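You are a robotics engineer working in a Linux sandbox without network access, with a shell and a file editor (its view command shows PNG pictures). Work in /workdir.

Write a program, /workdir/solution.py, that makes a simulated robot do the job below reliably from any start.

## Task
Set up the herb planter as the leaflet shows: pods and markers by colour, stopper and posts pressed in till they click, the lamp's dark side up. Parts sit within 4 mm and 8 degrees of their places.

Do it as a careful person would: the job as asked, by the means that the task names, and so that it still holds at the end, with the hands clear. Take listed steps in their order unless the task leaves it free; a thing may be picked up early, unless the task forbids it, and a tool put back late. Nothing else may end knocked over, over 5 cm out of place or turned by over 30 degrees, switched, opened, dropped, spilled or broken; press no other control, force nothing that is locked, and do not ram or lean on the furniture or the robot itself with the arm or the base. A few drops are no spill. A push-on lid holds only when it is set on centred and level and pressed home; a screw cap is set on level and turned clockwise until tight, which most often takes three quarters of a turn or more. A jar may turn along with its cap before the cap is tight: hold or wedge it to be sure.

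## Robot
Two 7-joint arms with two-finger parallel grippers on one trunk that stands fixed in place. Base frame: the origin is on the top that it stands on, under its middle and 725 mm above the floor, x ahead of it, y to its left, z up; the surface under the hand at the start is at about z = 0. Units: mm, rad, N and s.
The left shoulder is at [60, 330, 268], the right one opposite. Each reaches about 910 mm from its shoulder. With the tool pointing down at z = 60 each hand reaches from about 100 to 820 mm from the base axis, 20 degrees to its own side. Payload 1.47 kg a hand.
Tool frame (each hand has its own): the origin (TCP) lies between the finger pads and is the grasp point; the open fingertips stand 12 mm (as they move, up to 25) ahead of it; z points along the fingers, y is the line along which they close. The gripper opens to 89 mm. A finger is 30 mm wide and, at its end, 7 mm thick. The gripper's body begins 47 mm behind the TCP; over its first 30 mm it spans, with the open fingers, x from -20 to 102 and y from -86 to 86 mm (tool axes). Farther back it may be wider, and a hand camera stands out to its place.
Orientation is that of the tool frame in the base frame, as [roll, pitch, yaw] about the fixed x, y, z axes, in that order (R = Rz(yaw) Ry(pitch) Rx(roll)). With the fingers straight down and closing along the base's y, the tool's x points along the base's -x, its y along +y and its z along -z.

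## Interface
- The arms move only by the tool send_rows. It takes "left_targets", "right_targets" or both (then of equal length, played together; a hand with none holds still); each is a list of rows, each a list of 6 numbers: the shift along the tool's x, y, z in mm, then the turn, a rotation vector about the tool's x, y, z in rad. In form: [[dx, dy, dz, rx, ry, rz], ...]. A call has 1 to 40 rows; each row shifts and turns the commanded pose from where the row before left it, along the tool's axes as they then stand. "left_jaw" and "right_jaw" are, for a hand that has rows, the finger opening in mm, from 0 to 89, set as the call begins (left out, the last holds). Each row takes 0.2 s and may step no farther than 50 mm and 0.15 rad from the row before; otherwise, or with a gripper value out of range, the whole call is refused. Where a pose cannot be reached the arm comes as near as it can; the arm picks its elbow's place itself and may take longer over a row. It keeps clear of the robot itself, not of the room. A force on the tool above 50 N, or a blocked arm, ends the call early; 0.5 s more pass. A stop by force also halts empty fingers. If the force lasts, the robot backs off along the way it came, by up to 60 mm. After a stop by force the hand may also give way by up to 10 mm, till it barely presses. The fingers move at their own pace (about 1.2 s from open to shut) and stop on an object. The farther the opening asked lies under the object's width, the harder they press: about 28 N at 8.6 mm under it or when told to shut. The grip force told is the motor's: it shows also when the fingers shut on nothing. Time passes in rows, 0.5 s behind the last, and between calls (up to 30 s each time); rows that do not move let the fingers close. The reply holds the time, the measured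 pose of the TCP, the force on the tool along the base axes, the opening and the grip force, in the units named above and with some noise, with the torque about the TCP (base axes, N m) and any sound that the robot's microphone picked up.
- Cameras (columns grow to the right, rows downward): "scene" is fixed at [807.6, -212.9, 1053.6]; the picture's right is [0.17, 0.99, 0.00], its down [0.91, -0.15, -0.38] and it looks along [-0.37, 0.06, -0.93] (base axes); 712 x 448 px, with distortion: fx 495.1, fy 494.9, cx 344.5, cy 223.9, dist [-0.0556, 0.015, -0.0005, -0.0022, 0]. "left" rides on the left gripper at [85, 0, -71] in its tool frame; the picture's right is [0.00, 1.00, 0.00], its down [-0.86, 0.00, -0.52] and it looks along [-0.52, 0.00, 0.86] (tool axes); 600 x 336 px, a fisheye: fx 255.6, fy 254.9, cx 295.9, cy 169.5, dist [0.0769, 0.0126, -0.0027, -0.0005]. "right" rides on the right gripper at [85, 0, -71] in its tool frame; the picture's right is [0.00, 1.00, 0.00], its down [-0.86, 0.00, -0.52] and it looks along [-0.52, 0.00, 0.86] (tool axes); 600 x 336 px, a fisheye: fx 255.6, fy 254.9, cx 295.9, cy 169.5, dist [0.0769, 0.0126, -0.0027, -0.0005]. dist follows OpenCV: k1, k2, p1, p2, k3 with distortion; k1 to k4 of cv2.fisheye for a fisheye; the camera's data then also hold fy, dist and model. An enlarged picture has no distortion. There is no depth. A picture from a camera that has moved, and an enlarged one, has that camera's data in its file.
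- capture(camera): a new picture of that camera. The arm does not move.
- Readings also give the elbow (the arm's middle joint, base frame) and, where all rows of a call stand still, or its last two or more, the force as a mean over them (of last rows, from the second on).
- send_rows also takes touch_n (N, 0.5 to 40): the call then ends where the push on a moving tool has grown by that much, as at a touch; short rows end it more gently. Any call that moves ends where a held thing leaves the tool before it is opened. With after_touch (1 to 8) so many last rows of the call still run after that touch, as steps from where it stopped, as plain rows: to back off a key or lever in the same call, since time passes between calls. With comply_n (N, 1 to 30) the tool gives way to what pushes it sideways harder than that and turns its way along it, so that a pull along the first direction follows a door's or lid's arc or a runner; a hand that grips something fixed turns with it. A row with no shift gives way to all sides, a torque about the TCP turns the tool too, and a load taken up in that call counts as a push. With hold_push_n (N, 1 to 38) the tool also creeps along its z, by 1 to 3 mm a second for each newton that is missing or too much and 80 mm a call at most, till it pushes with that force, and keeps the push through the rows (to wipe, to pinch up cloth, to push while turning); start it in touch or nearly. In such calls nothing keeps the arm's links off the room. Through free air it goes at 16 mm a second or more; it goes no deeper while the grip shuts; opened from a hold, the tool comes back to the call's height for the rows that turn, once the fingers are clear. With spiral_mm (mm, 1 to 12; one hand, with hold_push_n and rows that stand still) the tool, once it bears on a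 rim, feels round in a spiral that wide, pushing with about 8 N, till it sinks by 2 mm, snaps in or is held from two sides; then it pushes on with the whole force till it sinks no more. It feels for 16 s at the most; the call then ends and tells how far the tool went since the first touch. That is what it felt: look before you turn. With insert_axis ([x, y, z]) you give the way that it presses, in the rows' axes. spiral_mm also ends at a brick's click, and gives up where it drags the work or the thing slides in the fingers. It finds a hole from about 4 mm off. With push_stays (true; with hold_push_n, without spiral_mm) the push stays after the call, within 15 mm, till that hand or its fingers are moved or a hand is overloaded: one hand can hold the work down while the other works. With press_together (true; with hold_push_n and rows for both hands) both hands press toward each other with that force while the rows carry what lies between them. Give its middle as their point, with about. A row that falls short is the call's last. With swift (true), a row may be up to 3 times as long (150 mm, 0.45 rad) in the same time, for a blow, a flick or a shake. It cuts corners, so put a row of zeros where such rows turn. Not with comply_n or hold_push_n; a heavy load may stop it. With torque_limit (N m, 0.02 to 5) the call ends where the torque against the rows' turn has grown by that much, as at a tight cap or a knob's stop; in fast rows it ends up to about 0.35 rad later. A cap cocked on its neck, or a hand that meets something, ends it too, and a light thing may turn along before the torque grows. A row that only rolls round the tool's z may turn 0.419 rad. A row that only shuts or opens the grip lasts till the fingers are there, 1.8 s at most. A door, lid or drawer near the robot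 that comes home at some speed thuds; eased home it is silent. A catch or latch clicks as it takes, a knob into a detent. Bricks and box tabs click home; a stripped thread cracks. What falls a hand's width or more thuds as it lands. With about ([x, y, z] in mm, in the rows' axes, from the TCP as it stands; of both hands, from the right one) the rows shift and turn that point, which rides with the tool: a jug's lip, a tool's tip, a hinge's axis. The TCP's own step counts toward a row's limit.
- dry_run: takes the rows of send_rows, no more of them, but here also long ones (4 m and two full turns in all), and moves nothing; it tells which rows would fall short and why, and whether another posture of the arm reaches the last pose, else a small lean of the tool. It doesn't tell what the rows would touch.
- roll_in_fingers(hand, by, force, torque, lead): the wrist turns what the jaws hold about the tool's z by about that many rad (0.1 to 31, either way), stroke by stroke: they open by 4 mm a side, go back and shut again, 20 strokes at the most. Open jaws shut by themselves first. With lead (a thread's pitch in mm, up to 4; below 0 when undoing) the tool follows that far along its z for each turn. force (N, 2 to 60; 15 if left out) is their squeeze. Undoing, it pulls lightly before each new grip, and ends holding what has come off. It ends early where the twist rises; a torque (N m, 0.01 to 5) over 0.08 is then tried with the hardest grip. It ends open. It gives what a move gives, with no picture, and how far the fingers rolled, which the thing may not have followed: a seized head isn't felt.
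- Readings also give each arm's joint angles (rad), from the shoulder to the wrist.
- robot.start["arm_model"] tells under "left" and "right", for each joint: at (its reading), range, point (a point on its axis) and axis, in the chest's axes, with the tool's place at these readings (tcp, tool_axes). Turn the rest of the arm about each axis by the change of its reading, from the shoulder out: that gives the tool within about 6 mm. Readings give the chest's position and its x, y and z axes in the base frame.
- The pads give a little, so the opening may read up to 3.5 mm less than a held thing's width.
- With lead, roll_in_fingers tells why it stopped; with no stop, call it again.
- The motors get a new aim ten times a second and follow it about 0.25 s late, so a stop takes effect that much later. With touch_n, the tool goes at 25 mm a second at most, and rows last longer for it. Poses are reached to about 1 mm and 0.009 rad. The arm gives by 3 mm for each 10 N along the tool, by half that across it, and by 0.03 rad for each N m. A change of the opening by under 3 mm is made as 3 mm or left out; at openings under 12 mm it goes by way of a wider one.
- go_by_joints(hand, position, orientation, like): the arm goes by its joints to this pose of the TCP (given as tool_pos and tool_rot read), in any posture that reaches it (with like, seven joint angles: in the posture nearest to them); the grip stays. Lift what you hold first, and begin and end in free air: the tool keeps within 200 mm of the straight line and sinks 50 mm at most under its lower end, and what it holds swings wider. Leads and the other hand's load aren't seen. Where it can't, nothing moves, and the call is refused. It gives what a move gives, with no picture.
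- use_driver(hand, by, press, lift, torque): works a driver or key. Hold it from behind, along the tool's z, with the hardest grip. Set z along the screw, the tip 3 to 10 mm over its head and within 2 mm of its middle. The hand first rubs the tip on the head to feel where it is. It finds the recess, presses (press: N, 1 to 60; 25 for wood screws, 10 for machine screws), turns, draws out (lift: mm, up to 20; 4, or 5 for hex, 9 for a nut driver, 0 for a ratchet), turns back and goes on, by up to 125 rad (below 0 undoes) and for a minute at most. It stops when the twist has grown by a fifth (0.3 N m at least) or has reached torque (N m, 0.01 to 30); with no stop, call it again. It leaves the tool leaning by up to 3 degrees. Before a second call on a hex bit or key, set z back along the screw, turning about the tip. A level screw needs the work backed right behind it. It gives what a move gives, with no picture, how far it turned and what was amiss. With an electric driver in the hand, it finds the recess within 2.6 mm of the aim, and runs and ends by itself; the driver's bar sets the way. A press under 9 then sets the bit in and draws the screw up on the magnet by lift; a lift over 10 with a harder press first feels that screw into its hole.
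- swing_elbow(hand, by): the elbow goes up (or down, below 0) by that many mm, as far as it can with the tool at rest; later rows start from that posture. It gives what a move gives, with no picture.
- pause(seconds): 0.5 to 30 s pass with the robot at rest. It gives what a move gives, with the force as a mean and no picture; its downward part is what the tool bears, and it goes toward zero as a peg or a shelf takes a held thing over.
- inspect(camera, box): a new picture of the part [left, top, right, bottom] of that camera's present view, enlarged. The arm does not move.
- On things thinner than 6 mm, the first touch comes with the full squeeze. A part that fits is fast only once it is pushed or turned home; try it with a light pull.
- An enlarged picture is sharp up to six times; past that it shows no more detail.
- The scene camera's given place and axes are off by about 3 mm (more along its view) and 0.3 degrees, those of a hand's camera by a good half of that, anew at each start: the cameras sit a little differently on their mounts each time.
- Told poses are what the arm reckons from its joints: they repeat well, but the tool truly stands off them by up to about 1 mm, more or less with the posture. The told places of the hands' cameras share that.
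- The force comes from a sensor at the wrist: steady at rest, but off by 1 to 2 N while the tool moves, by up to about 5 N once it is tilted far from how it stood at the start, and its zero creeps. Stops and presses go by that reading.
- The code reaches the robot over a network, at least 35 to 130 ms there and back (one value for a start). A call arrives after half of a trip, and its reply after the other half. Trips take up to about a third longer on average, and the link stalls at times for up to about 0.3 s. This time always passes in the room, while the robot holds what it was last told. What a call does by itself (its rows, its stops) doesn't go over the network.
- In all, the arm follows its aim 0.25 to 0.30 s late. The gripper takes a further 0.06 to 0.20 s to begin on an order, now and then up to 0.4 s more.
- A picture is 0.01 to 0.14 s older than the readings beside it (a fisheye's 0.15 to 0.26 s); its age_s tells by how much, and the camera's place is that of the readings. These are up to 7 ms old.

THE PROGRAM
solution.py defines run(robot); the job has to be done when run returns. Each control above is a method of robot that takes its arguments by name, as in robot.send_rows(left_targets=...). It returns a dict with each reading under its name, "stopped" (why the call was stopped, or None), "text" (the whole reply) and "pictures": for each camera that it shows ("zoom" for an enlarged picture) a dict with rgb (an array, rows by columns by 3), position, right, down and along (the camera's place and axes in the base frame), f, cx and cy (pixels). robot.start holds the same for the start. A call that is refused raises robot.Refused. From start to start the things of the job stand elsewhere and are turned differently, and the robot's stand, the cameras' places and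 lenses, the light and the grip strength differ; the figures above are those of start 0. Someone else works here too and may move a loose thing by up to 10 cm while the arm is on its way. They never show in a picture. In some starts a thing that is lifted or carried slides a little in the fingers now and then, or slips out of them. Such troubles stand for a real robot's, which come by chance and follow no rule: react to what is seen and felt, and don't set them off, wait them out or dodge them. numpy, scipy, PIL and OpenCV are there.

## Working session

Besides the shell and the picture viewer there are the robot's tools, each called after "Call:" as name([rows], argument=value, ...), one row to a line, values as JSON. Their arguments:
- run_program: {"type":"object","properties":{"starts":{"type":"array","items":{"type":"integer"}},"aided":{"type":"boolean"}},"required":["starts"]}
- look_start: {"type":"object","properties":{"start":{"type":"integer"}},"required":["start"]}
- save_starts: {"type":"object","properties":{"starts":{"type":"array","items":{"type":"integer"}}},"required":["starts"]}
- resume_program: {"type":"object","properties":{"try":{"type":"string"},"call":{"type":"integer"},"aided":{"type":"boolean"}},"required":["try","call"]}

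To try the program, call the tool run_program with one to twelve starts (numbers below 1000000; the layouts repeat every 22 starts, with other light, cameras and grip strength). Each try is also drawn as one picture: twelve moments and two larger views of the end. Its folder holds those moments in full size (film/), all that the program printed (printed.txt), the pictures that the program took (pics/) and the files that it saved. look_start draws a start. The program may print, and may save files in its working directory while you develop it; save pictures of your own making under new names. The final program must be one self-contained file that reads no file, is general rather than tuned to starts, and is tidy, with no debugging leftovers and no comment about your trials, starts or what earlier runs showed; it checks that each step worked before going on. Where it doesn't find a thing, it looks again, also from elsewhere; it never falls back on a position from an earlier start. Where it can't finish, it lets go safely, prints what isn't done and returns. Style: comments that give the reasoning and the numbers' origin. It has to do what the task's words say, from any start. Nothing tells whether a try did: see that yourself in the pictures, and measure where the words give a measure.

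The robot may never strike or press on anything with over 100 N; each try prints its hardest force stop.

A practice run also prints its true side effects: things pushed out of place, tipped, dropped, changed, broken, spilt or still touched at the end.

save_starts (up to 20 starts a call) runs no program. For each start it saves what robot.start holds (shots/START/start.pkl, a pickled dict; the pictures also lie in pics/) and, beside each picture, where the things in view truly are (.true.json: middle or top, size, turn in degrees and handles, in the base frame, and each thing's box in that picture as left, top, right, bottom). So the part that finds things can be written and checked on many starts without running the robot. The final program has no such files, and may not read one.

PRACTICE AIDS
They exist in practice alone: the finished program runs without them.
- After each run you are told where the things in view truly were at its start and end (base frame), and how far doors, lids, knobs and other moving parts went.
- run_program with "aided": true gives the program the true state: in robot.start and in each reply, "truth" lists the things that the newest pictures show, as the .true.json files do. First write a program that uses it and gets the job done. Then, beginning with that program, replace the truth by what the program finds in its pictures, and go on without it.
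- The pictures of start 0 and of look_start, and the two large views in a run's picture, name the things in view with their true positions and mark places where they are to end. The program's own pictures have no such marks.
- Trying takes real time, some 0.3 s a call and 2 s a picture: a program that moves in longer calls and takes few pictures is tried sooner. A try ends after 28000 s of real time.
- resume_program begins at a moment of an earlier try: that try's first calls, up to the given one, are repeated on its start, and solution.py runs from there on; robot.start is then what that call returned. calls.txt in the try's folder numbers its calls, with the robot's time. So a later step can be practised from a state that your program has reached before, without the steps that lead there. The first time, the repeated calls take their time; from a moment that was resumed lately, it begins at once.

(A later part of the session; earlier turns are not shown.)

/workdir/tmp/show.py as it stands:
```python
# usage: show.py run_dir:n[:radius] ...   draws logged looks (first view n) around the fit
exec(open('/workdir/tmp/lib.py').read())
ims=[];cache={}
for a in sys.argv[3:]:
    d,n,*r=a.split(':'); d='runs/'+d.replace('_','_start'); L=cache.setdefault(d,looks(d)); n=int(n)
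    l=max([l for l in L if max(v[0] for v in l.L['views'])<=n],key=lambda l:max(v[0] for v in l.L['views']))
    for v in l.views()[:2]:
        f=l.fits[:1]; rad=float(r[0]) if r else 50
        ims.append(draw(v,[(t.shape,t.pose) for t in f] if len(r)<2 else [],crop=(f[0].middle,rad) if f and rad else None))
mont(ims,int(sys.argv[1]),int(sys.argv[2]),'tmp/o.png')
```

```bash
cd /workdir && for s in 7 10 3; do echo "== $s"; grep -v " planter \| calib\| sweep\| last \| grip " runs/033_start$s/log.txt | cut -c1-200 | head -70; done
```

```text
== 7
55 58s survey dome e1 tilt 38/26; post [387. 168. 79.] t0.0 [-2. 1.39 -5.74]
55 58s leaflet ['green', 'purple', 'red']
55 58s plan left 2.25 [397.25 278.12 94.37] [ 0. -0.71 -0.71] 24 direct
61 79s measure green marker s0.78/85 moved [-1.2 -0.42 -0. ] T[ 0.1 0.3 -0. ] tilt 0/0 dyaw 0.1
67 86s TRUTH MOVED green herb marker [396.0, 267.0, 52.0] -> [396.0, 267.0, 87.0] 0
68 90s TRUTH MOVED green herb marker [396.0, 267.0, 87.0] -> [621.0, 389.0, 36.0] 78
70 92s load s0.71/54 change 12.34 was T[-0.9 0.2 0.2] tilt 78/78 dyaw -179.8 now T[-0.1 -1.6 -5. ] tilt 68/78 dyaw -179.7
71 94s TRUTH MOVED green herb marker [621.0, 389.0, 36.0] -> [621.0, 389.0, 42.0] 87
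73 95s load s0.68/52 change 0.21 was T[ 0.4 0.1 -5. ] tilt 78/87 dyaw -176.5 now T[ 0.3 0. -5.1] tilt 78/87 dyaw -176.7
74 98s TRUTH MOVED green herb marker [621.0, 389.0, 42.0] -> [621.0, 390.0, 21.0] 87
78 102s TRUTH MOVED green herb marker [621.0, 390.0, 21.0] -> [620.0, 389.0, 16.0] 87
78 102s down 0.00 -0.62 True [-0.6 -0.1 0.5] T[ 0.3 -0.2 -5.1] tilt 78/87 dyaw -175.7
80 104s TRUTH MOVED green herb marker [620.0, 389.0, 16.0] -> [619.0, 394.0, 11.0] 78
81 105s DROP on edge [620.43 389.49 11.4 ] [-0.98 -0. 0.21]
94 110s again dome e1 tilt 38/26; MISSED green herb marker [619.0, 394.0, 11.0]; post [387. 168. 79.] t0.0; missing green marker
99 118s ===== green marker
107 128s measure green marker s0.93/156 moved [ 0.12 -0.26 0.99] T[-0.6 0.5 0.5] tilt 78/78 dyaw -178.8
107 128s plan left 1.76 [635.66 359.38 30.76] [-0.24 0.49 -0.84] 24 direct
110 132s measure green marker s0.78/232 moved [-0.02 -0.01 0.05] T[-0.6 0.5 0.6] tilt 78/78 dyaw -178.8
122 149s load s0.71/46 change 12.25 was T[0.2 0.4 0.4] tilt 0/0 dyaw -179.6 now T[ 0.2 -5.1 1.2] tilt 10/0 dyaw -179.6
125 151s load s0.68/46 change 1.14 was T[ 0.2 -4.6 0.2] tilt 0/9 dyaw -179.7 now T[ 0.3 -5.1 0.2] tilt 1/9 dyaw -179.6
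128 154s down 0.00 31.76 True [-0.4 0.5 1.1] T[ 0.8 -5.3 -0.1] tilt 0/11 dyaw -179.6
129 156s again down 31.76 True [-0.4 0.5 1.1]
131 174s >> the left tool went since the first touch: [0.3, 0.8, -0.3]
132 175s ease [503.7 -57.8 155.6] [ 0.4 -1.8 5.4]
133 176s ease [503.5 -56.9 155.9] [ 0.7 -1.3 3.1]
134 177s ease [503.3 -56.5 155.9] [ 0.6 -1.1 2.4]
135 178s ease [503.3 -56.4 155.9] [ 0.7 -1.1 2.7]
136 178s ease [503.2 -56.1 155.9] [ 0.1 -0.2 1.2]
136 178s spiral 31.79 [-0.4 -0.2 1.3] [ 1.93 -0.15 31.79]
140 182s TROUBLE the green marker does not go in
153 188s again dome e1 tilt 38/26; green marker e4 tilt 35/41; post [387. 168. 79.] t0.0
153 188s ===== green marker
156 196s load s0.75/54 change 15.25 was T[-0.3 0.7 6.3] tilt 0/4 dyaw -179.5 now T[-0.4 -6.2 7.4] tilt 12/4 dyaw -179.5
159 198s load s0.74/55 change 0.47 was T[-0.2 -8.4 5.7] tilt 0/16 dyaw -179.8 now T[-0.1 -8.2 5.7] tilt 0/16 dyaw -179.8
163 202s down 0.00 36.55 True [-0.1 0.3 0.8] T[ 0. -7.6 5.7] tilt 0/16 dyaw -179.8
164 204s again down 36.45 True [-0.1 0.4 0.6]
166 222s >> the left tool went since the first touch: [-0.3, 0.9, -0.7]
167 223s ease [503.6 -59.1 161. ] [ 1.4 -1.8 4.5]
168 224s ease [503.6 -59.2 161. ] [ 1.3 -0.7 3.7]
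169 225s ease [503.4 -59. 161. ] [ 1.4 -0.8 2.4]
170 225s ease [503.4 -58.4 161. ] [ 0.7 -0.7 2.2]
171 226s ease [503.4 -58.3 161. ] [ 0.3 -0.1 0.8]
171 226s spiral 35.85 [-0.1 -0.3 1. ] [ 1.7 0.02 35.85]
175 230s TROUBLE the green marker does not go in
187 236s again dome e1 tilt 38/26; green marker e10 tilt 23/39; post [387. 168. 79.] t0.0
187 236s ===== green marker
190 242s load s0.75/53 change 0.91 was T[-0.3 -8. 6.5] tilt 0/16 dyaw -180.0 now T[-0.4 -8.4 6.6] tilt 1/16 dyaw -180.0
193 247s down 0.00 5.42 True [-0.3 0.4 0.5] T[-0.6 -8.8 6.4] tilt 0/17 dyaw -180.0
210 271s measure green marker s0.22/84 moved [ -0.6 -61.96 -27.42] T[ -2.5 -18.6 -27.4] tilt 75/180 dyaw -157.8
210 271s TROUBLE the green marker is no longer where it was
224 280s again dome e1 tilt 38/26; green marker e1 tilt 0/180; post [387. 168. 79.] t0.0
224 280s ===== green marker
237 298s measure green marker s0.71/107 moved [ -0.5 26.1 -28.92] T[ -0.1 26.9 -28.9] tilt 79/180 dyaw -0.9
237 298s shove inf None
237 298s TROUBLE the green marker cannot be taken from where it was found
249 304s again dome e1 tilt 38/26; green marker e1 tilt 0/180; post [387. 168. 79.] t0.0
249 304s ===== green marker
262 322s measure green marker s0.79/154 moved [ -1.52 -0.49 -19.87] T[ -0.2 0.3 -19.9] tilt 1/180 dyaw -179.6
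262 322s plan left 0.21 [398.01 225.1 78.8 ] [-0.01 -0.02 -1. ] 24 direct
269 332s measure green marker s0.83/231 moved [-0.03 0.68 -3.58] T[ -0.3 0.9 -23.4] tilt 1/180 dyaw -179.8
278 344s load s0.37/68 change 1.03 was T[ 0.2 1.7 -24. ] tilt 0/179 dyaw -9.7 now T[ 0.5 1.2 -23.9] tilt 1/179 dyaw -9.7
284 352s down 0.00 8.69 True [ 0. -0.1 0.6] T[ 0.5 0.7 -23.3] tilt 1/179 dyaw -9.3
290 358s check s0.51/52 [-0.02 -1.62 0.02] 0.03 T[ 0.2 0.7 -31.8] tilt 0/180 dyaw 170.2
290 358s plan left 1.65 [521. 278.98 94.37] [ 0.01 -0.71 -0.71] 24 direct
293 363s measure purple marker s0.80/85 moved [-0.73 -0.56 0. ] T[0.4 0. 0. ] tilt 0/0 dyaw 0.3
302 374s TRUTH MOVED purple herb marker [520.0, 268.0, 52.0] -> [519.0, 269.0, 89.0] 0
303 380s TRUTH MOVED purple herb marker [519.0, 269.0, 89.0] -> [438.0, 389.0, 38.0] 77
304 381s TRUTH MOVED purple herb marker [438.0, 389.0, 38.0] -> [441.0, 388.0, 36.0] 77
306 382s load s0.80/22 change 0.08 was T[-0.5 0.3 -0.5] tilt 78/77 dyaw -178.8 now T[-0.5 0.3 -0.5] tilt 78/77 dyaw -178.8
== 10
55 61s survey post [396. 216. 79.] t0.0 [0.23 1.18 9.58]
55 61s leaflet ['green', 'purple', 'red']
55 61s plan left 1.91 [410.17 326.36 94.37] [-0.01 -0.71 -0.71] 24 direct
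58 73s measure green marker s0.81/85 moved [-1.05 0.6 0. ] T[-0. 0.6 0. ] tilt 0/0 dyaw 1.6
66 82s TRUTH MOVED green herb marker [409.0, 316.0, 52.0] -> [409.0, 317.0, 87.0] 0
67 89s TRUTH MOVED green herb marker [409.0, 317.0, 87.0] -> [557.0, 431.0, 36.0] 78
69 90s load s0.96/48 change 1.00 was T[-0.1 1. -0.3] tilt 78/78 dyaw 1.0 now T[-0.2 1. -0.7] tilt 77/78 dyaw 1.1
70 92s TRUTH MOVED green herb marker [557.0, 431.0, 36.0] -> [557.0, 431.0, 16.0] 79
72 94s TRUTH MOVED green herb marker [557.0, 431.0, 16.0] -> [557.0, 432.0, 12.0] 79
72 94s down 0.00 0.07 True [-0.3 0.1 1. ] T[-0.7 0.2 -0.5] tilt 78/79 dyaw 1.3
75 98s DROP on edge [557.14 432.01 11.4 ] [-0.98 -0. 0.21]
88 103s again MISSED green herb marker [557.0, 432.0, 12.0]; post [396. 216. 79.] t0.0; missing green marker
93 113s ===== green marker
102 124s measure green marker s0.93/156 moved [ 0.35 -0. 0.71] T[-0.6 1. 0.7] tilt 78/78 dyaw 177.9
102 124s plan left 1.67 [519.34 441.3 30.92] [ 0.52 -0.12 -0.84] 24 direct
108 133s measure green marker s0.88/233 moved [-0.03 0.03 -0.02] T[-0.7 1. 0.6] tilt 77/78 dyaw 177.9
115 143s refused 12 [710.48 326.61 308.52] [ 0.02 0.15 -0.1 2.04 -0.85 0.03 1.63]
116 145s refused 6 [710.48 326.61 308.52] [ 0.02 0.15 -0.1 2.04 -0.85 0.03 1.63]
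123 153s load s0.92/53 change 1.39 was T[0.4 1.4 0.1] tilt 0/0 dyaw 0.6 now T[0.6 0.8 0.3] tilt 1/0 dyaw 0.6
129 161s down 0.00 0.08 True [ 0.2 -0.4 0.9] T[0.6 0.3 0.3] tilt 0/1 dyaw 0.6
135 167s check s0.79/50 [ 0.09 0.27 -0. ] 0.01 T[0.9 0.2 0. ] tilt 0/0 dyaw 0.4
135 167s plan left 1.69 [534.13 323.01 94.37] [-0.01 -0.71 -0.71] 24 direct
141 176s measure purple marker s0.75/85 moved [-1.36 1.11 -0. ] T[-0.4 0.7 -0. ] tilt 0/0 dyaw -0.2
150 186s TRUTH MOVED purple herb marker [533.0, 313.0, 52.0] -> [532.0, 312.0, 87.0] 0
151 191s TRUTH MOVED purple herb marker [532.0, 312.0, 87.0] -> [458.0, 434.0, 36.0] 78
153 192s load s0.82/42 change 3.57 was T[0.6 0.4 0.9] tilt 78/78 dyaw -178.9 now T[ 1.1 0.4 -0.7] tilt 75/78 dyaw -178.9
154 194s TRUTH MOVED purple herb marker [458.0, 434.0, 36.0] -> [457.0, 434.0, 18.0] 80
158 198s TRUTH MOVED purple herb marker [457.0, 434.0, 18.0] -> [456.0, 434.0, 12.0] 80
158 198s down 0.00 -0.17 True [-0.4 -0.1 1. ] T[ 1. 1.1 -0.8] tilt 78/80 dyaw -178.3
161 202s DROP on edge [457.18 434.77 11.4 ] [-0.98 0. 0.21]
173 205s again MISSED purple herb marker [456.0, 434.0, 12.0]; post [396. 216. 79.] t0.0; missing purple marker
178 214s ===== purple marker
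184 224s measure purple marker s0.92/156 moved [ 0.38 -0.06 0.26] T[-0.5 0.9 0.9] tilt 78/78 dyaw -179.9
184 224s plan left 1.58 [492.83 423.19 31.08] [-0.51 0.16 -0.84] 24 direct
189 231s measure purple marker s0.85/218 moved [0. 0.01 0.02] T[-0.5 1. 0.9] tilt 78/78 dyaw 177.9
199 246s load s0.79/35 change 9.94 was T[ 0.3 0.4 -0.3] tilt 0/0 dyaw -179.4 now T[ 0.2 -4. 0.2] tilt 8/0 dyaw -179.4
202 248s load s0.80/36 change 0.16 was T[ 0.6 -3.3 -0.4] tilt 0/8 dyaw -179.4 now T[ 0.7 -3.3 -0.4] tilt 0/8 dyaw -179.4
208 254s down 0.00 31.97 True [-0.1 0.2 1.4] T[-0. -3.7 0.1] tilt 0/8 dyaw -179.6
209 256s again down 31.97 True [-0.2 0.5 1.2]
211 274s >> the left tool went since the first touch: [0.4, -0.1, -0.1]
212 275s ease [507.1 57.5 154.8] [-1.6 1. 4.8]
213 276s ease [506.8 57.5 154.9] [ 0.4 -0.2 2.8]
214 277s ease [506.6 57.5 154.9] [-0.2 -0.1 1.1]
214 277s spiral 31.63 [-0.2 0.1 1.5] [ 0.49 0.13 31.63]
218 280s TROUBLE the purple marker does not go in
231 287s again purple marker e4 tilt 37/45; post [396. 216. 79.] t0.0
231 287s ===== purple marker
234 294s load s0.83/35 change 0.25 was T[-0. -3.3 -0.5] tilt 0/8 dyaw -179.3 now T[-0. -3.5 -0.5] tilt 0/8 dyaw -179.3
240 300s down 0.00 31.62 True [-0.3 0.2 1.4] T[ 0.2 -3.2 -0.1] tilt 0/8 dyaw -179.8
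241 302s again down 31.62 True [0. 0.4 1.1]
243 320s >> the left tool went since the first touch: [1.3, -0.1, -0.1]
244 321s ease [508.2 57.9 154.4] [ 0.6 -0.2 3. ]
245 322s ease [508.1 58. 154.4] [ 0.5 -0.2 3.2]
246 322s ease [508.1 58. 154.5] [ 0.6 -0.2 1.2]
246 322s spiral 31.10 [ 0.3 -0.1 1.4] [ 0.44 -0.59 31.1 ]
250 326s TROUBLE the purple marker does not go in
263 334s again purple marker e4 tilt 37/45; post [396. 216. 79.] t0.0
263 334s ===== purple marker
266 342s load s0.83/41 change 8.52 was T[-0.2 -3.4 -0.5] tilt 0/8 dyaw -179.3 now T[-0.1 0.4 -0.5] tilt 7/8 dyaw -179.3
269 345s load s0.87/24 change 0.51 was T[ 0.1 0.4 -0.5] tilt 0/2 dyaw -179.4 now T[-0.1 0.1 -0.6] tilt 0/2 dyaw -179.4
274 350s down 0.00 20.56 True [ 0.1 -0.7 -0.1] T[ 0.1 0.3 -0.4] tilt 0/1 dyaw -179.4
275 351s again down 21.04 True [ 0. -0.5 1.8]
277 357s >> the left tool went since the first touch: [0.5, -0.2, -21.1]|stopped in row 2 (left hand): it sank and bears again, or is held from two sides; the commanded pose is now the measured one
277 357s spiral -0.17 [-0.3 0.2 1.4] [-1.57 0.08 -0.17]
295 383s measure purple marker s0.69/116 moved [ 0.2 -0.05 0.01] T[0.2 0.5 0. ] tilt 0/0 dyaw -0.3
295 383s plan left 0.42 [409.18 316.54 98.68] [ 0. 0. -1.] 24 direct
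305 397s measure purple marker s0.69/174 moved [ 0.03 -0.04 -0. ] T[0.2 0.5 0. ] tilt 0/0 dyaw -0.7
315 410s load s0.73/67 change 1.07 was T[ 0.2 1. -0.3] tilt 0/0 dyaw 179.6 now T[ 0.2 1.5 -0.3] tilt 1/0 dyaw 179.6
319 417s down 0.00 -0.47 True [ 0. -0.1 1.4] T[ 0.4 1.4 -0.4] tilt 0/1 dyaw -179.9
325 422s check s0.77/52 [-0.08 1.34 0.08] 0.01 T[1.1 1.2 0.1] tilt 0/2 dyaw 0.3
== 3
54 58s survey dome e1 tilt 17/27; post [394. 171. 79.] t0.0 [ 0.75 0.21 -0.89]
54 58s leaflet ['green', 'purple', 'red']
54 58s plan left 2.03 [407.54 281.4 94.37] [-0. -0.71 -0.71] 24 direct
60 78s measure green marker s0.78/84 moved [-1.63 -0.57 -0. ] T[-0.2 0.5 -0. ] tilt 0/0 dyaw -0.2
69 88s TRUTH MOVED green herb marker [406.0, 270.0, 52.0] -> [405.0, 271.0, 86.0] 0
70 94s TRUTH MOVED green herb marker [405.0, 271.0, 86.0] -> [414.0, 392.0, 37.0] 78
72 95s load s0.73/54 change 11.33 was T[ 0.5 0.5 -0.5] tilt 78/78 dyaw -178.8 now T[ 1.4 1.9 -5.4] tilt 69/78 dyaw -178.9
73 97s TRUTH MOVED green herb marker [414.0, 392.0, 37.0] -> [413.0, 391.0, 42.0] 86
75 98s load s0.68/52 change 0.28 was T[ 0.8 1. -5.7] tilt 78/86 dyaw -176.5 now T[ 0.7 1.1 -5.7] tilt 78/86 dyaw -176.6
76 100s TRUTH MOVED green herb marker [413.0, 391.0, 42.0] -> [414.0, 390.0, 21.0] 86
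77 101s TRUTH MOVED green herb marker [414.0, 390.0, 21.0] -> [414.0, 390.0, 16.0] 86
77 101s down 0.00 -0.71 True [-1.4 2.1 0.7] T[-0. 1.3 -5.2] tilt 78/86 dyaw -176.7
79 103s TRUTH MOVED green herb marker [414.0, 390.0, 16.0] -> [412.0, 387.0, 11.0] 78
80 105s DROP on edge [414.06 391.12 11.4 ] [-0.98 0. 0.21]
92 108s again dome e1 tilt 17/27; MISSED green herb marker [412.0, 387.0, 11.0]; post [394. 171. 79.] t0.0; missing green marker
97 117s ===== green marker
105 127s measure green marker s0.91/156 moved [ 0.54 -0.06 1.62] T[0.5 0.6 1. ] tilt 77/78 dyaw -179.5
105 127s plan left 1.55 [431.89 421.57 31.3 ] [-0.27 -0.47 -0.84] 24 direct
110 134s measure green marker s0.78/226 moved [-0.04 -0. 0.01] T[0.5 0.6 1. ] tilt 78/78 dyaw -179.3
121 148s load s0.82/45 change 11.40 was T[0.4 0.3 0.3] tilt 0/0 dyaw -179.2 now T[ 0.6 -4.9 1. ] tilt 9/0 dyaw -179.3
124 151s load s0.76/44 change 0.21 was T[ 1. -5.3 0.1] tilt 0/9 dyaw -179.3 now T[ 1.1 -5.3 0.1] tilt 0/9 dyaw -179.3
130 156s down 0.00 32.06 True [0.2 1.4 0.5] T[ 1.2 -4.8 0.1] tilt 0/9 dyaw -179.0
131 157s again down 32.06 True [0.2 1.7 0.4]
133 176s >> the left tool went since the first touch: [0.8, 0.3, -0.3]
134 177s ease [474.7 -59.9 155.8] [-1.7 1.4 5.3]
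135 177s ease [474.2 -59.4 155.9] [0.7 0. 2.1]
136 178s ease [474. -59.4 155.9] [ 0.8 -0.1 2.5]
137 179s ease [473.9 -59.3 155.9] [0. 0.3 1.2]
137 179s spiral 32.10 [0.3 1.1 1. ] [ 1.18 -0.74 32.1 ]
141 183s TROUBLE the green marker does not go in
153 189s again dome e1 tilt 17/27; green marker e5 tilt 36/45; post [394. 171. 79.] t0.0
153 189s ===== green marker
156 198s load s0.79/41 change 1.34 was T[ 1.1 -5.2 0.8] tilt 0/9 dyaw -179.3 now T[ 1.2 -5.8 0.8] tilt 1/9 dyaw -179.2
162 204s down 0.00 31.69 True [0.2 1. 0.1] T[ 1.2 -6.2 -0.1] tilt 0/10 dyaw -180.0
163 205s again down 31.69 True [0.3 1.3 0.1]
165 224s >> the left tool went since the first touch: [0.4, 0.0, -0.3]
166 224s ease [473.8 -61. 155.2] [-0.7 -0.9 4.5]
167 225s ease [473.9 -61.3 155.2] [-0.9 -0.2 3.5]
168 226s ease [473.3 -61.2 155.3] [ 0.7 -0.8 2.3]
169 227s ease [473.1 -61.1 155.3] [ 0.3 -0.6 1.2]
169 227s spiral 31.25 [0.5 0.9 0.8] [-0.35 0.15 31.25]
173 230s TROUBLE the green marker does not go in
186 238s again dome e1 tilt 17/27; green marker e6 tilt 35/46; post [394. 171. 79.] t0.0
186 238s ===== green marker
189 245s load s0.76/41 change 0.33 was T[ 0.5 -5.1 0.4] tilt 0/11 dyaw 179.9 now T[ 0.5 -5.4 0.3] tilt 0/11 dyaw 179.9
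194 252s down 0.00 -1.03 True [-0.5 1.5 1. ] T[ 1.1 -6.5 -0. ] tilt 0/12 dyaw -179.1
209 273s measure green marker s0.35/141 moved [ -9.18 6.6 -27.85] T[ -6.3 6.1 -15.8] tilt 78/109 dyaw 39.7
209 273s TROUBLE the green marker is no longer where it was
223 280s again dome e1 tilt 17/27; MISSED green herb marker [403.0, 271.0, 40.0]; post [394. 171. 79.] t0.0; green marker [394. 281. 15.] t1.8
223 280s ===== green marker
235 298s measure green marker s0.63/85 moved [ 3.6 -66.87 8.63] T[ -5.2 -56.6 -16.1] tilt 75/109 dyaw 177.6
235 298s shove inf None
235 298s TROUBLE the green marker cannot be taken from where it was found
247 303s again dome e1 tilt 17/27; MISSED green herb marker [403.0, 271.0, 40.0]; post [394. 171. 79.] t0.0; green marker [394. 281. 15.] t1.8
247 303s ===== green marker
259 321s measure green marker s0.62/85 moved [ 3.02 -68.59 8.94] T[ -5.8 -58.3 -15.8] tilt 79/109 dyaw 174.7
259 321s shove inf None
259 321s TROUBLE the green marker cannot be taken from where it was found
271 326s again dome e1 tilt 17/27; MISSED green herb marker [403.0, 271.0, 40.0]; post [394. 171. 79.] t0.0; green marker [394. 281. 15.] t1.8
271 326s ===== green marker
283 343s measure green marker s0.63/84 moved [ 3.5 -66.88 9.09] T[ -5.3 -56.6 -15.6] tilt 75/109 dyaw 178.6
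283 343s shove inf None
283 343s TROUBLE the green marker cannot be taken from where it was found
295 349s again dome e1 tilt 17/27; MISSED green herb marker [403.0, 271.0, 40.0]; post [394. 171. 79.] t0.0; green marker [394. 281. 15.] t1.8
295 349s ===== green marker
307 366s measure green marker s0.60/84 moved [ 3.55 -66.14 9.16] T[ -5.2 -55.9 -15.5] tilt 75/109 dyaw -179.7
307 366s shove inf None
307 366s TROUBLE the green marker cannot be taken from where it was found
319 372s again dome e1 tilt 17/27; MISSED green herb marker [403.0, 271.0, 40.0]; post [394. 171. 79.] t0.0; green marker [394. 281. 15.] t1.8
319 372s ===== green marker
```

```bash
cd /workdir && cat src/e_arm.py; sed -n 1,70p src/f_planner.py
```

```text
# ---------------------------------------------------------------------------------------- the arms

DOWN = np.diag([1.0, -1.0, -1.0])  # fingers straight down, the hand camera on the +x side

WRIST, WRIST_ASIDE = 247.0, 76.0  # in the arm's model, the wrist's hinge is so far behind the TCP and off its axis
POST_SLIDES = 28.0  # from about 25 N on, a pressed post slides so far through the fingers, up to the palm
Step = namedtuple("Step", "tool joints")


class Trouble(Exception):
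    """A step did not work; the job looks again and tries anew."""


def link_reach(opening):
    """A finger rides on two parallel 55 mm links: how far they reach outward and forward."""
    outward = opening / 2 - 9.0
    return outward, np.sqrt(55.0 ** 2 - outward ** 2)


def fingertip(opening):
    """How far the fingertips stand ahead of the TCP: 12 when open, 25 when nearly shut."""
    return link_reach(opening)[1] - 30.0


@lru_cache(None)
def gripper(opening):
    """The gripper's solids in the tool frame (measured in pictures of it) and points on their surface."""
    pad, tip = opening / 2, fingertip(opening)
    outward, forward = link_reach(opening)
    pivot = np.array([0, 35.0, -91.0])
    joint = pivot + [0, outward, forward]
    knuckle = pivot + turn(-0.38 * X) @ (joint - pivot) * 0.9
    finger = (box((-16, 16), (pad, pad + 7.5), (tip - 40, tip))
              + box((-9, 9), (pad + 7.5, pad + 14), (tip - 40, tip - 8))
              + box((-14, 14), (pad + 4, pad + 18), (tip - 54, tip - 40))
              + bar(joint, [0, pad + 11, tip - 46], 12, 7.5)
              + bar(knuckle - 0.2 * (joint - knuckle), joint, 7, 7.5) + bar(pivot, knuckle, 7, 7))
    fingers = finger + finger.moved(spin(np.pi))
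    body = (box((-24, 30), (-52, 52), (-75, -47)) + box((-35, 36), (-51, 51), (-150, -75))
            + box((-57, -35), (-25, 25), (-122, -82)))
    camera = box((75, 109), (-13, 13), (-101, -67)) + bar([35, 0, -122], [85, 0, -88], 7, 6)
    points = np.vstack(fingers.surfaces(8) + (body + camera).surfaces(13))
    return fingers + body, points[points[:, 2] > -125]


class Arm:
    """One arm: its readings, a model that foretells its posture, and moves given as poses."""

    def __init__(self, robot, side):
        self.robot, self.side = robot, side
        model = robot.start["arm_model"][side]
        chest = np.array(robot.start["chest position"])
        self.at, self.range = np.array(model["at"]), np.array(model["range"])
        self.points, self.axes = np.array(model["point"]) + chest, unit(np.array(model["axis"]))
        self.tool_at = pose(model["tcp"] + chest, np.array(model["tool_axes"]).T)
        self.shoulder = self.points[0]
        self.limbs = [complex(z, x) for x, _, z in np.diff(self.forward(np.zeros(7))[1][[0, 3, 4]], axis=0)]
        self.mount_error = np.eye(4)  # how the camera truly sits, against where it is said to sit
        self.load, self.load_pose = None, None  # the part in the fingers, and its pose in the tool frame
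        self.clicks = 0  # how many it has heard
        self.read(robot.start)
        self.aim = self.tool  # the commanded pose, from which the next rows count
        self.idle_force = self.force  # what the sensor last read in free air
        self.camera = inverse(self.tool) @ camera_pose(robot.start["pictures"][side])
        # Out to the side, the hand hides nothing from the scene camera and clears the leaflet (270 mm high).
        outward = np.sign(self.shoulder[1])
        self.rest = pose([380, 560 * outward, 380], turn(0.3 * outward * Z) @ DOWN)
        self.column = cylinder(66, 0, 215, *self.shoulder[:2])
        # The robot will not let its arms come closer to each other than about 40 mm.
        self.resting_solids = self.solids(self.posture(self.rest), self.rest, radius=85)

    def read(self, reply):
        side = self.side
        roll, pitch, yaw = reply[side + "_tool_rot"]
        self.tool = pose(reply[side + "_tool_pos"], turn(yaw * Z) @ turn(pitch * Y) @ turn(roll * X))
        self.joints = np.array(reply[side + "_joint angles"])
        self.force = np.array(reply[side + "_contact_force"])
        self.opening, self.squeeze = reply[side + "_grip_width"], reply[side + "_grip_force"]
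        self.clicks += len(re.findall("heard:.*(snap|click)", reply["text"]))
        if self.load:
            self.load.pose = self.tool @ self.load_pose

    def forward(self, joints):
        """The tool's pose, and each joint's point and axis, for these joint angles."""
        R, t, points, axes = np.eye(3), np.zeros(3), [], []
        for point, axis, change in zip(self.points, self.axes, joints - self.at):
            points.append(R @ point + t)
            axes.append(R @ axis)
            R = R @ turn(axis * change)
            t = points[-1] - R @ point
        return pose(t, R) @ self.tool_at, np.array(points), np.array(axes)

    def follow(self, joints, goal):
        """The joints at `goal`, reached as the arm does it, by the least joint motion; None if out of reach."""
        for _ in range(30):
            T, points, axes = self.forward(joints)
            # Lengths are scaled by 300 mm so that they weigh about as much as angles.
            error = np.r_[(goal[:3, 3] - T[:3, 3]) / 300, rotvec(goal[:3, :3] @ T[:3, :3].T)]
            if norm(error) < 0.01:
                return joints if self.in_range(joints, 0.04) and joints[3] > 0.5 else None
            J = np.r_[np.cross(axes, T[:3, 3] - points).T / 300, axes.T]
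            step = J.T @ np.linalg.solve(J @ J.T + 1e-3 * np.eye(6), error)
            joints = joints + step * min(1.0, 0.5 / np.abs(step).max())
        return None

    def in_range(self, joints, margin):
        return ((joints > self.range[:, 0] + margin) & (joints < self.range[:, 1] - margin)).all()

    def posture(self, goal):
        """The joints for `goal` with the elbow above the line from shoulder to wrist; None if there are none."""
        (upper, fore), fingers = self.limbs, goal[:3, 2]
        behind = goal[:3, 3] - WRIST * fingers - self.shoulder
        hinge = unit(np.cross(Z, behind))
        for _ in range(4):  # the wrist's place and the direction of its hinge depend on each other
            wrist = behind + WRIST_ASIDE * unit(np.cross(hinge, fingers))
            target = complex(wrist[2], norm(wrist[:2]))  # height + i * radius, in the arm's upright plane
            stretch = (abs(target) ** 2 - abs(upper) ** 2 - abs(fore) ** 2) / (2 * abs(upper * fore))
            elbow = np.arccos(np.clip(stretch, -1, 1)) + np.angle(upper / fore)
            lift = np.angle(target / (upper + fore * np.exp(1j * elbow)))
            outward = unit(wrist * [1, 1, 0])
            forearm, level = np.cos(lift + elbow) * Z + np.sin(lift + elbow) * outward, np.cross(Z, outward)
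            bend = np.cross(forearm, fingers)
            hinge = unit(np.sign(bend @ hinge) * bend + 0.1 * level)  # the hinge of a straight wrist stays level
        if stretch > 0.96 or target.imag < 200:  # nearly stretched or folded, the arm gets slow and inexact
            return None
        sense = self.axes[0][2]  # the two arms' rolling joints count in opposite senses
        joints = np.array([sense * heading(wrist), lift, 0, elbow, sense * angle_about(forearm, level, hinge),
                           angle_about(hinge, forearm, fingers), 0])
        joints[6] = sense * angle_about(fingers, self.forward(joints)[0][:3, 0], goal[:3, 0])
        joints = self.follow(joints, goal)
        return joints if joints is not None and self.in_range(joints, 0.2) and abs(joints[2]) < 0.5 else None

    def links(self, joints):
        """Centres of balls of 48 mm radius that fill the links, with the housings beside joints 2, 4 and 6."""
        T, p, a = self.forward(joints)
        share = np.linspace(0, 1, 6)[:, None]
        forearm_end = p[4] + a[4] * ((p[3] - p[4]) @ a[4])
        upper, fore = p[1] + share * (p[2] - p[1]), p[4] + share * (forearm_end - p[4])
        wrist = T[:3, 3] - np.array([[160], [205], [250]]) * T[:3, 2]
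        housings = [middle + side * out for side in (-1, 1) for middle, out in
                    ((upper[1], 55 * a[1]), (p[3], 55 * a[3]), (fore[4], 40 * a[3]), (p[5], 40 * a[5]))]
        return np.vstack([upper[1:], fore, wrist, housings])

    def solids(self, joints, tool, radius=50):
        balls = [cylinder(radius, z - 0.9 * radius, z + 0.9 * radius, x, y) for x, y, z in self.links(joints)]
        return sum(balls, self.column + gripper(round(self.opening))[0].moved(tool))

    def send(self, path, jaw=None, **options):
        """Plays a list of poses as rows, 40 to a call, and returns the last reply."""
        path = [T for A, B in zip([self.aim, *path], path) for T in between(A, B, 49, 0.149)]
        for first in range(0, len(path), 40):
            poses = path[first:first + 40]
            steps = [inverse(A) @ B for A, B in zip([self.aim, *poses], poses)]
            options[self.side + "_targets"] = [np.r_[T[:3, 3], rotvec(T[:3, :3])].round(6).tolist() for T in steps]
            if jaw is not None:
                options[self.side + "_jaw"] = float(jaw)
            reply = self.robot.send_rows(**options)
            self.read(reply)
            fell_short = "out of reach" in reply["text"]
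            self.aim = self.tool if reply["stopped"] or fell_short else poses[-1]
            if fell_short:
                raise Trouble(f"the {self.side} hand fell short of its aim")
            if reply["stopped"]:
                break
        return reply

    def move(self, goal, jaw=None, step=30, **options):
        return self.send(between(self.aim, goal, step), jaw, **options)

    def set_fingers(self, opening):
        self.send([self.aim], opening)

    def settle(self, goal, points):
        """The joints stick, which leaves the tool up to 1 mm off. Nudges it till these points of it are in place."""
        for _ in range(3):
            if norm(apply(goal, points) - apply(self.tool, points), axis=1).max() < 0.55:
                break
            self.move(goal @ inverse(self.tool) @ self.aim)

    @property
    def push(self):
        return self.force - self.idle_force

    def nudge(self, up):
        """Under load the arm bends outward, which would jam a part or drag the planter; so the aim gives way."""
        return self.move(shifted(self.aim, 0.2 * self.push * [1, 1, 0] + up * Z))

    def press_till_click(self):
        """A push fit takes up to 35 N. The arm gives by 0.3 mm for each newton, and stops at 50 N."""
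        clicks, start = self.clicks, self.tool
        for _ in range(36):
            if self.clicks > clicks or norm(self.push) > 42 or apart(self.tool, start) > POST_SLIDES + 3:
                break
            if self.nudge(-min(2, 0.3 * (45 - self.push[2])))["stopped"]:
                break
            log('   nudge', self.tool[:3, 3], self.push)  #DEV
        self.ease_off()

    def ease_off(self):
        """Takes the push away, so that the arm does not spring when the fingers open."""
        for _ in range(12):
            if self.push[2] < 2 and norm(self.push[:2]) < 2:
                break
            self.nudge(np.clip(0.3 * self.push[2], 0, 3))
            log('   ease', self.tool[:3, 3], self.push)  #DEV
        self.aim = self.tool

    def feel_for_hole(self):
        self.send([self.aim] * 2, hold_push_n=8, spiral_mm=4, insert_axis=(-self.aim[2, :3]).tolist())
        self.aim = self.tool
        self.ease_off()

    def shaft(self, T, joints):
        """Steps straight up from pose T, as far as the arm gets or there can be need."""
        steps = []
        while joints is not None and not (steps and T[2, 3] > 470):
            steps.append(Step(T, joints))
            T = shifted(T, 35 * Z)
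            joints = self.follow(joints, T)
        return steps

    def across(self, first, last):
        """Steps of about a row's length from one step to another, in which all joints turn evenly."""
        coarse = [self.forward(joints)[0] for joints in np.linspace(first.joints, last.joints, 5)]
        length = max(max(apart(A, B) / 44, norm(rotvec(A[:3, :3].T @ B[:3, :3])) / 0.13)
                     for A, B in zip(coarse, coarse[1:]))
        inner = np.linspace(first.joints, last.joints, int(4 * length) + 2)[1:-1]
        return [Step(self.forward(joints)[0], joints) for joints in inner] + [last]

    def keeps_posture(self, joints, steps):
        """Whether rows along the steps, in which the arm picks its own joint angles, stay close to theirs."""
        for step in steps:
            joints = self.follow(joints, step.tool)
            if joints is None or np.abs(joints - step.joints).max() > (0.6 if self.load else 0.1):
                return False
        return True

    def go_by_joints(self, steps):
        """Goes to the last of the steps by the joints; where the robot refuses that, in two halves."""
        tool, joints = steps[-1]
        angles = [np.arctan2(tool[2, 1], tool[2, 2]), np.arctan2(-tool[2, 0], norm(tool[:2, 0])), heading(tool[:, 0])]
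        try:
            reply = self.robot.go_by_joints(hand=self.side, position=tool[:3, 3].tolist(),
                                            orientation=[float(a) for a in angles], like=joints.tolist())
        except self.robot.Refused:
            log('refused', len(steps), tool[:3, 3], joints)  #DEV
            if len(steps) == 1:
                raise
            self.go_by_joints(steps[:len(steps) // 2])
            return self.go_by_joints(steps[len(steps) // 2:])
        self.read(reply)
        self.aim = self.tool if reply["stopped"] else tool
        self.expect_free(reply)

    def expect_free(self, reply):
        if reply["stopped"]:
            raise Trouble(f"the {self.side} hand was stopped on its way")

    def travel(self, rise, across, descent, jaw=None):
        """Goes up, across and down. Rows are gentler on a load, but going by the joints sets the posture right."""
        rows = rise[1:] + across + descent[1:]
        if not self.keeps_posture(rise[-1].joints, across + descent):
            self.expect_free(self.send([step.tool for step in rise], jaw))
            # Over a dozen steps the joints' way is straight enough for the robot to take it as it is.
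            for first in range(0, len(across), 12):
                self.go_by_joints(across[first:first + 12])
            rows = descent[1:]
        if rows:
            self.expect_free(self.send([step.tool for step in rows], jaw))
        goal = descent[-1].tool
        if apart(self.tool, goal) > 3:  # after a stop the robot's aim can differ from the one kept here
            self.aim = self.tool
            self.expect_free(self.move(goal))
        self.aim, self.idle_force = goal, self.force


# ---------------------------------------------------------------------------------------- planning

# Each part's width between the pads, and the points (x, z) on it at which it may be held, the best one
# first. The fingertips reach 10 mm past that point; the stopper's 22 leaves them 2 mm above the planter.
GRIPS = {BASKET: (44, [(0, 34), (0, 22), (9, 34), (-9, 34), (0, 10)]),
         DOME: (52, [(0, 24), (9, 24), (-9, 24), (0, 15)]),
         STOPPER: (30, [(0, 22), (0, 14)]), POST: (16, [(0, 100), (0, 65), (0, 45)]),
         LAMP: (36, [(0, 6), (0, 13), (35, 9), (-35, 9), (80, 13), (-80, 13), (95, 13), (-95, 13)]),
         **dict.fromkeys(PODS.values(), (36, [(0, 40), (0, 24), (9, 40), (-9, 40), (0, 10)])),
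         **dict.fromkeys(MARKERS.values(), (6, [(0, 72)]))}
FLAT_MARKER_HOLDS = [(32, 0, 66), (6, 0, 40), (6, 0, 12)]  # (width, x, z): by its plate's edges, or by its stem
PAST = 10.0
WIDER_TO_GRASP, WIDER_TO_RELEASE = (18, 9), 10  # the fingers open less where room is short
WIDE = 80  # so far apart, the fingers hide little from the hand camera
GOOD_ENOUGH = 3.6  # about the cost of a hand that leans by 45 degrees at both ends of a carry, in tight room
STAND_OFF = 75.0  # from so far back the hand camera sees a part whole, clear of the fingers
OVER_ALL = 235.0  # from this height a short part can be carried over the posts
OVER_SEAT = 25.0  # a held part is looked at when it is so far above what it goes into


class Seat:
    """Where a part is to go: a pose in the frame of the thing `on`.

    `depth` is the way from first contact to home. A part that `slides` may be let go once it is a third
    of the way in, as the fingers cannot follow it down; one that `clicks` has to be pressed.
    """

    def __init__(self, kind, on, T, depth=0.0, slides=False, clicks=False):
        self.kind, self.on, self.local, self.depth, self.slides, self.clicks = kind, on, T, depth, slides, clicks
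        self.part, self.awaits_click = None, clicks

    @property
    def pose(self):
        return self.on.pose @ self.local


def leaflet_steps(planter, herbs):
    """The seats in the leaflet's order. The planter's holes are 32 mm deep, the filler's 8 mm."""
    def seats(kinds, places, z, depth, **how):
        return [Seat(kind, planter, pose([*at, z]), depth, **how) for kind, at in zip(kinds, places)]

    return (seats([BASKET] * 3, WELLS, 28, 32, slides=True)
            + seats([PODS[herb] for herb in herbs], WELLS, 32, 40, slides=True)  # on the basket's floor
            + seats([DOME] * 3, WELLS, PLANTER_TOP, 20)
            + seats([MARKERS[herb] for herb in herbs], MARKER_HOLES, 28, 32)
            + seats([STOPPER], [FILLER], 52, 8, clicks=True)
            + seats([POST] * 2, POST_HOLES, 28, 32, clicks=True)
            + seats([LAMP], [np.mean(POST_HOLES, 0)], 148, 14))  # on the posts' shoulders


# A pose for one arm's tool, what it costs, and whatever else goes with it.
Choice = namedtuple("Choice", "cost arm tool detail")
NO_CHOICE = Choice(np.inf, None, None, None)
Grip = namedtuple("Grip", "tool width")  # the tool's pose in the part's frame, and the width between the pads
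Move = namedtuple("Move", "part seat grip opening")


def backed(T, distance):
    return shifted(T, -distance * T[:3, 2])


def lean_cost(lean):
    return 1.2 * lean ** 2 + 0.3 * lean


def like_turns(kind):
    """The turns about its z that leave a part as it was; a marker has its name on both sides."""
    return around(24 if kind.is_round else 2)
```

```bash
cd /workdir && python3 tmp/show.py 4 420 033_7:70:60 033_7:122:60 033_10:199:60 033_3:121:60 033_10:123:60 033_7:278:60 033_7:290:60 033_7:156:60
```

```text
(no output)
```

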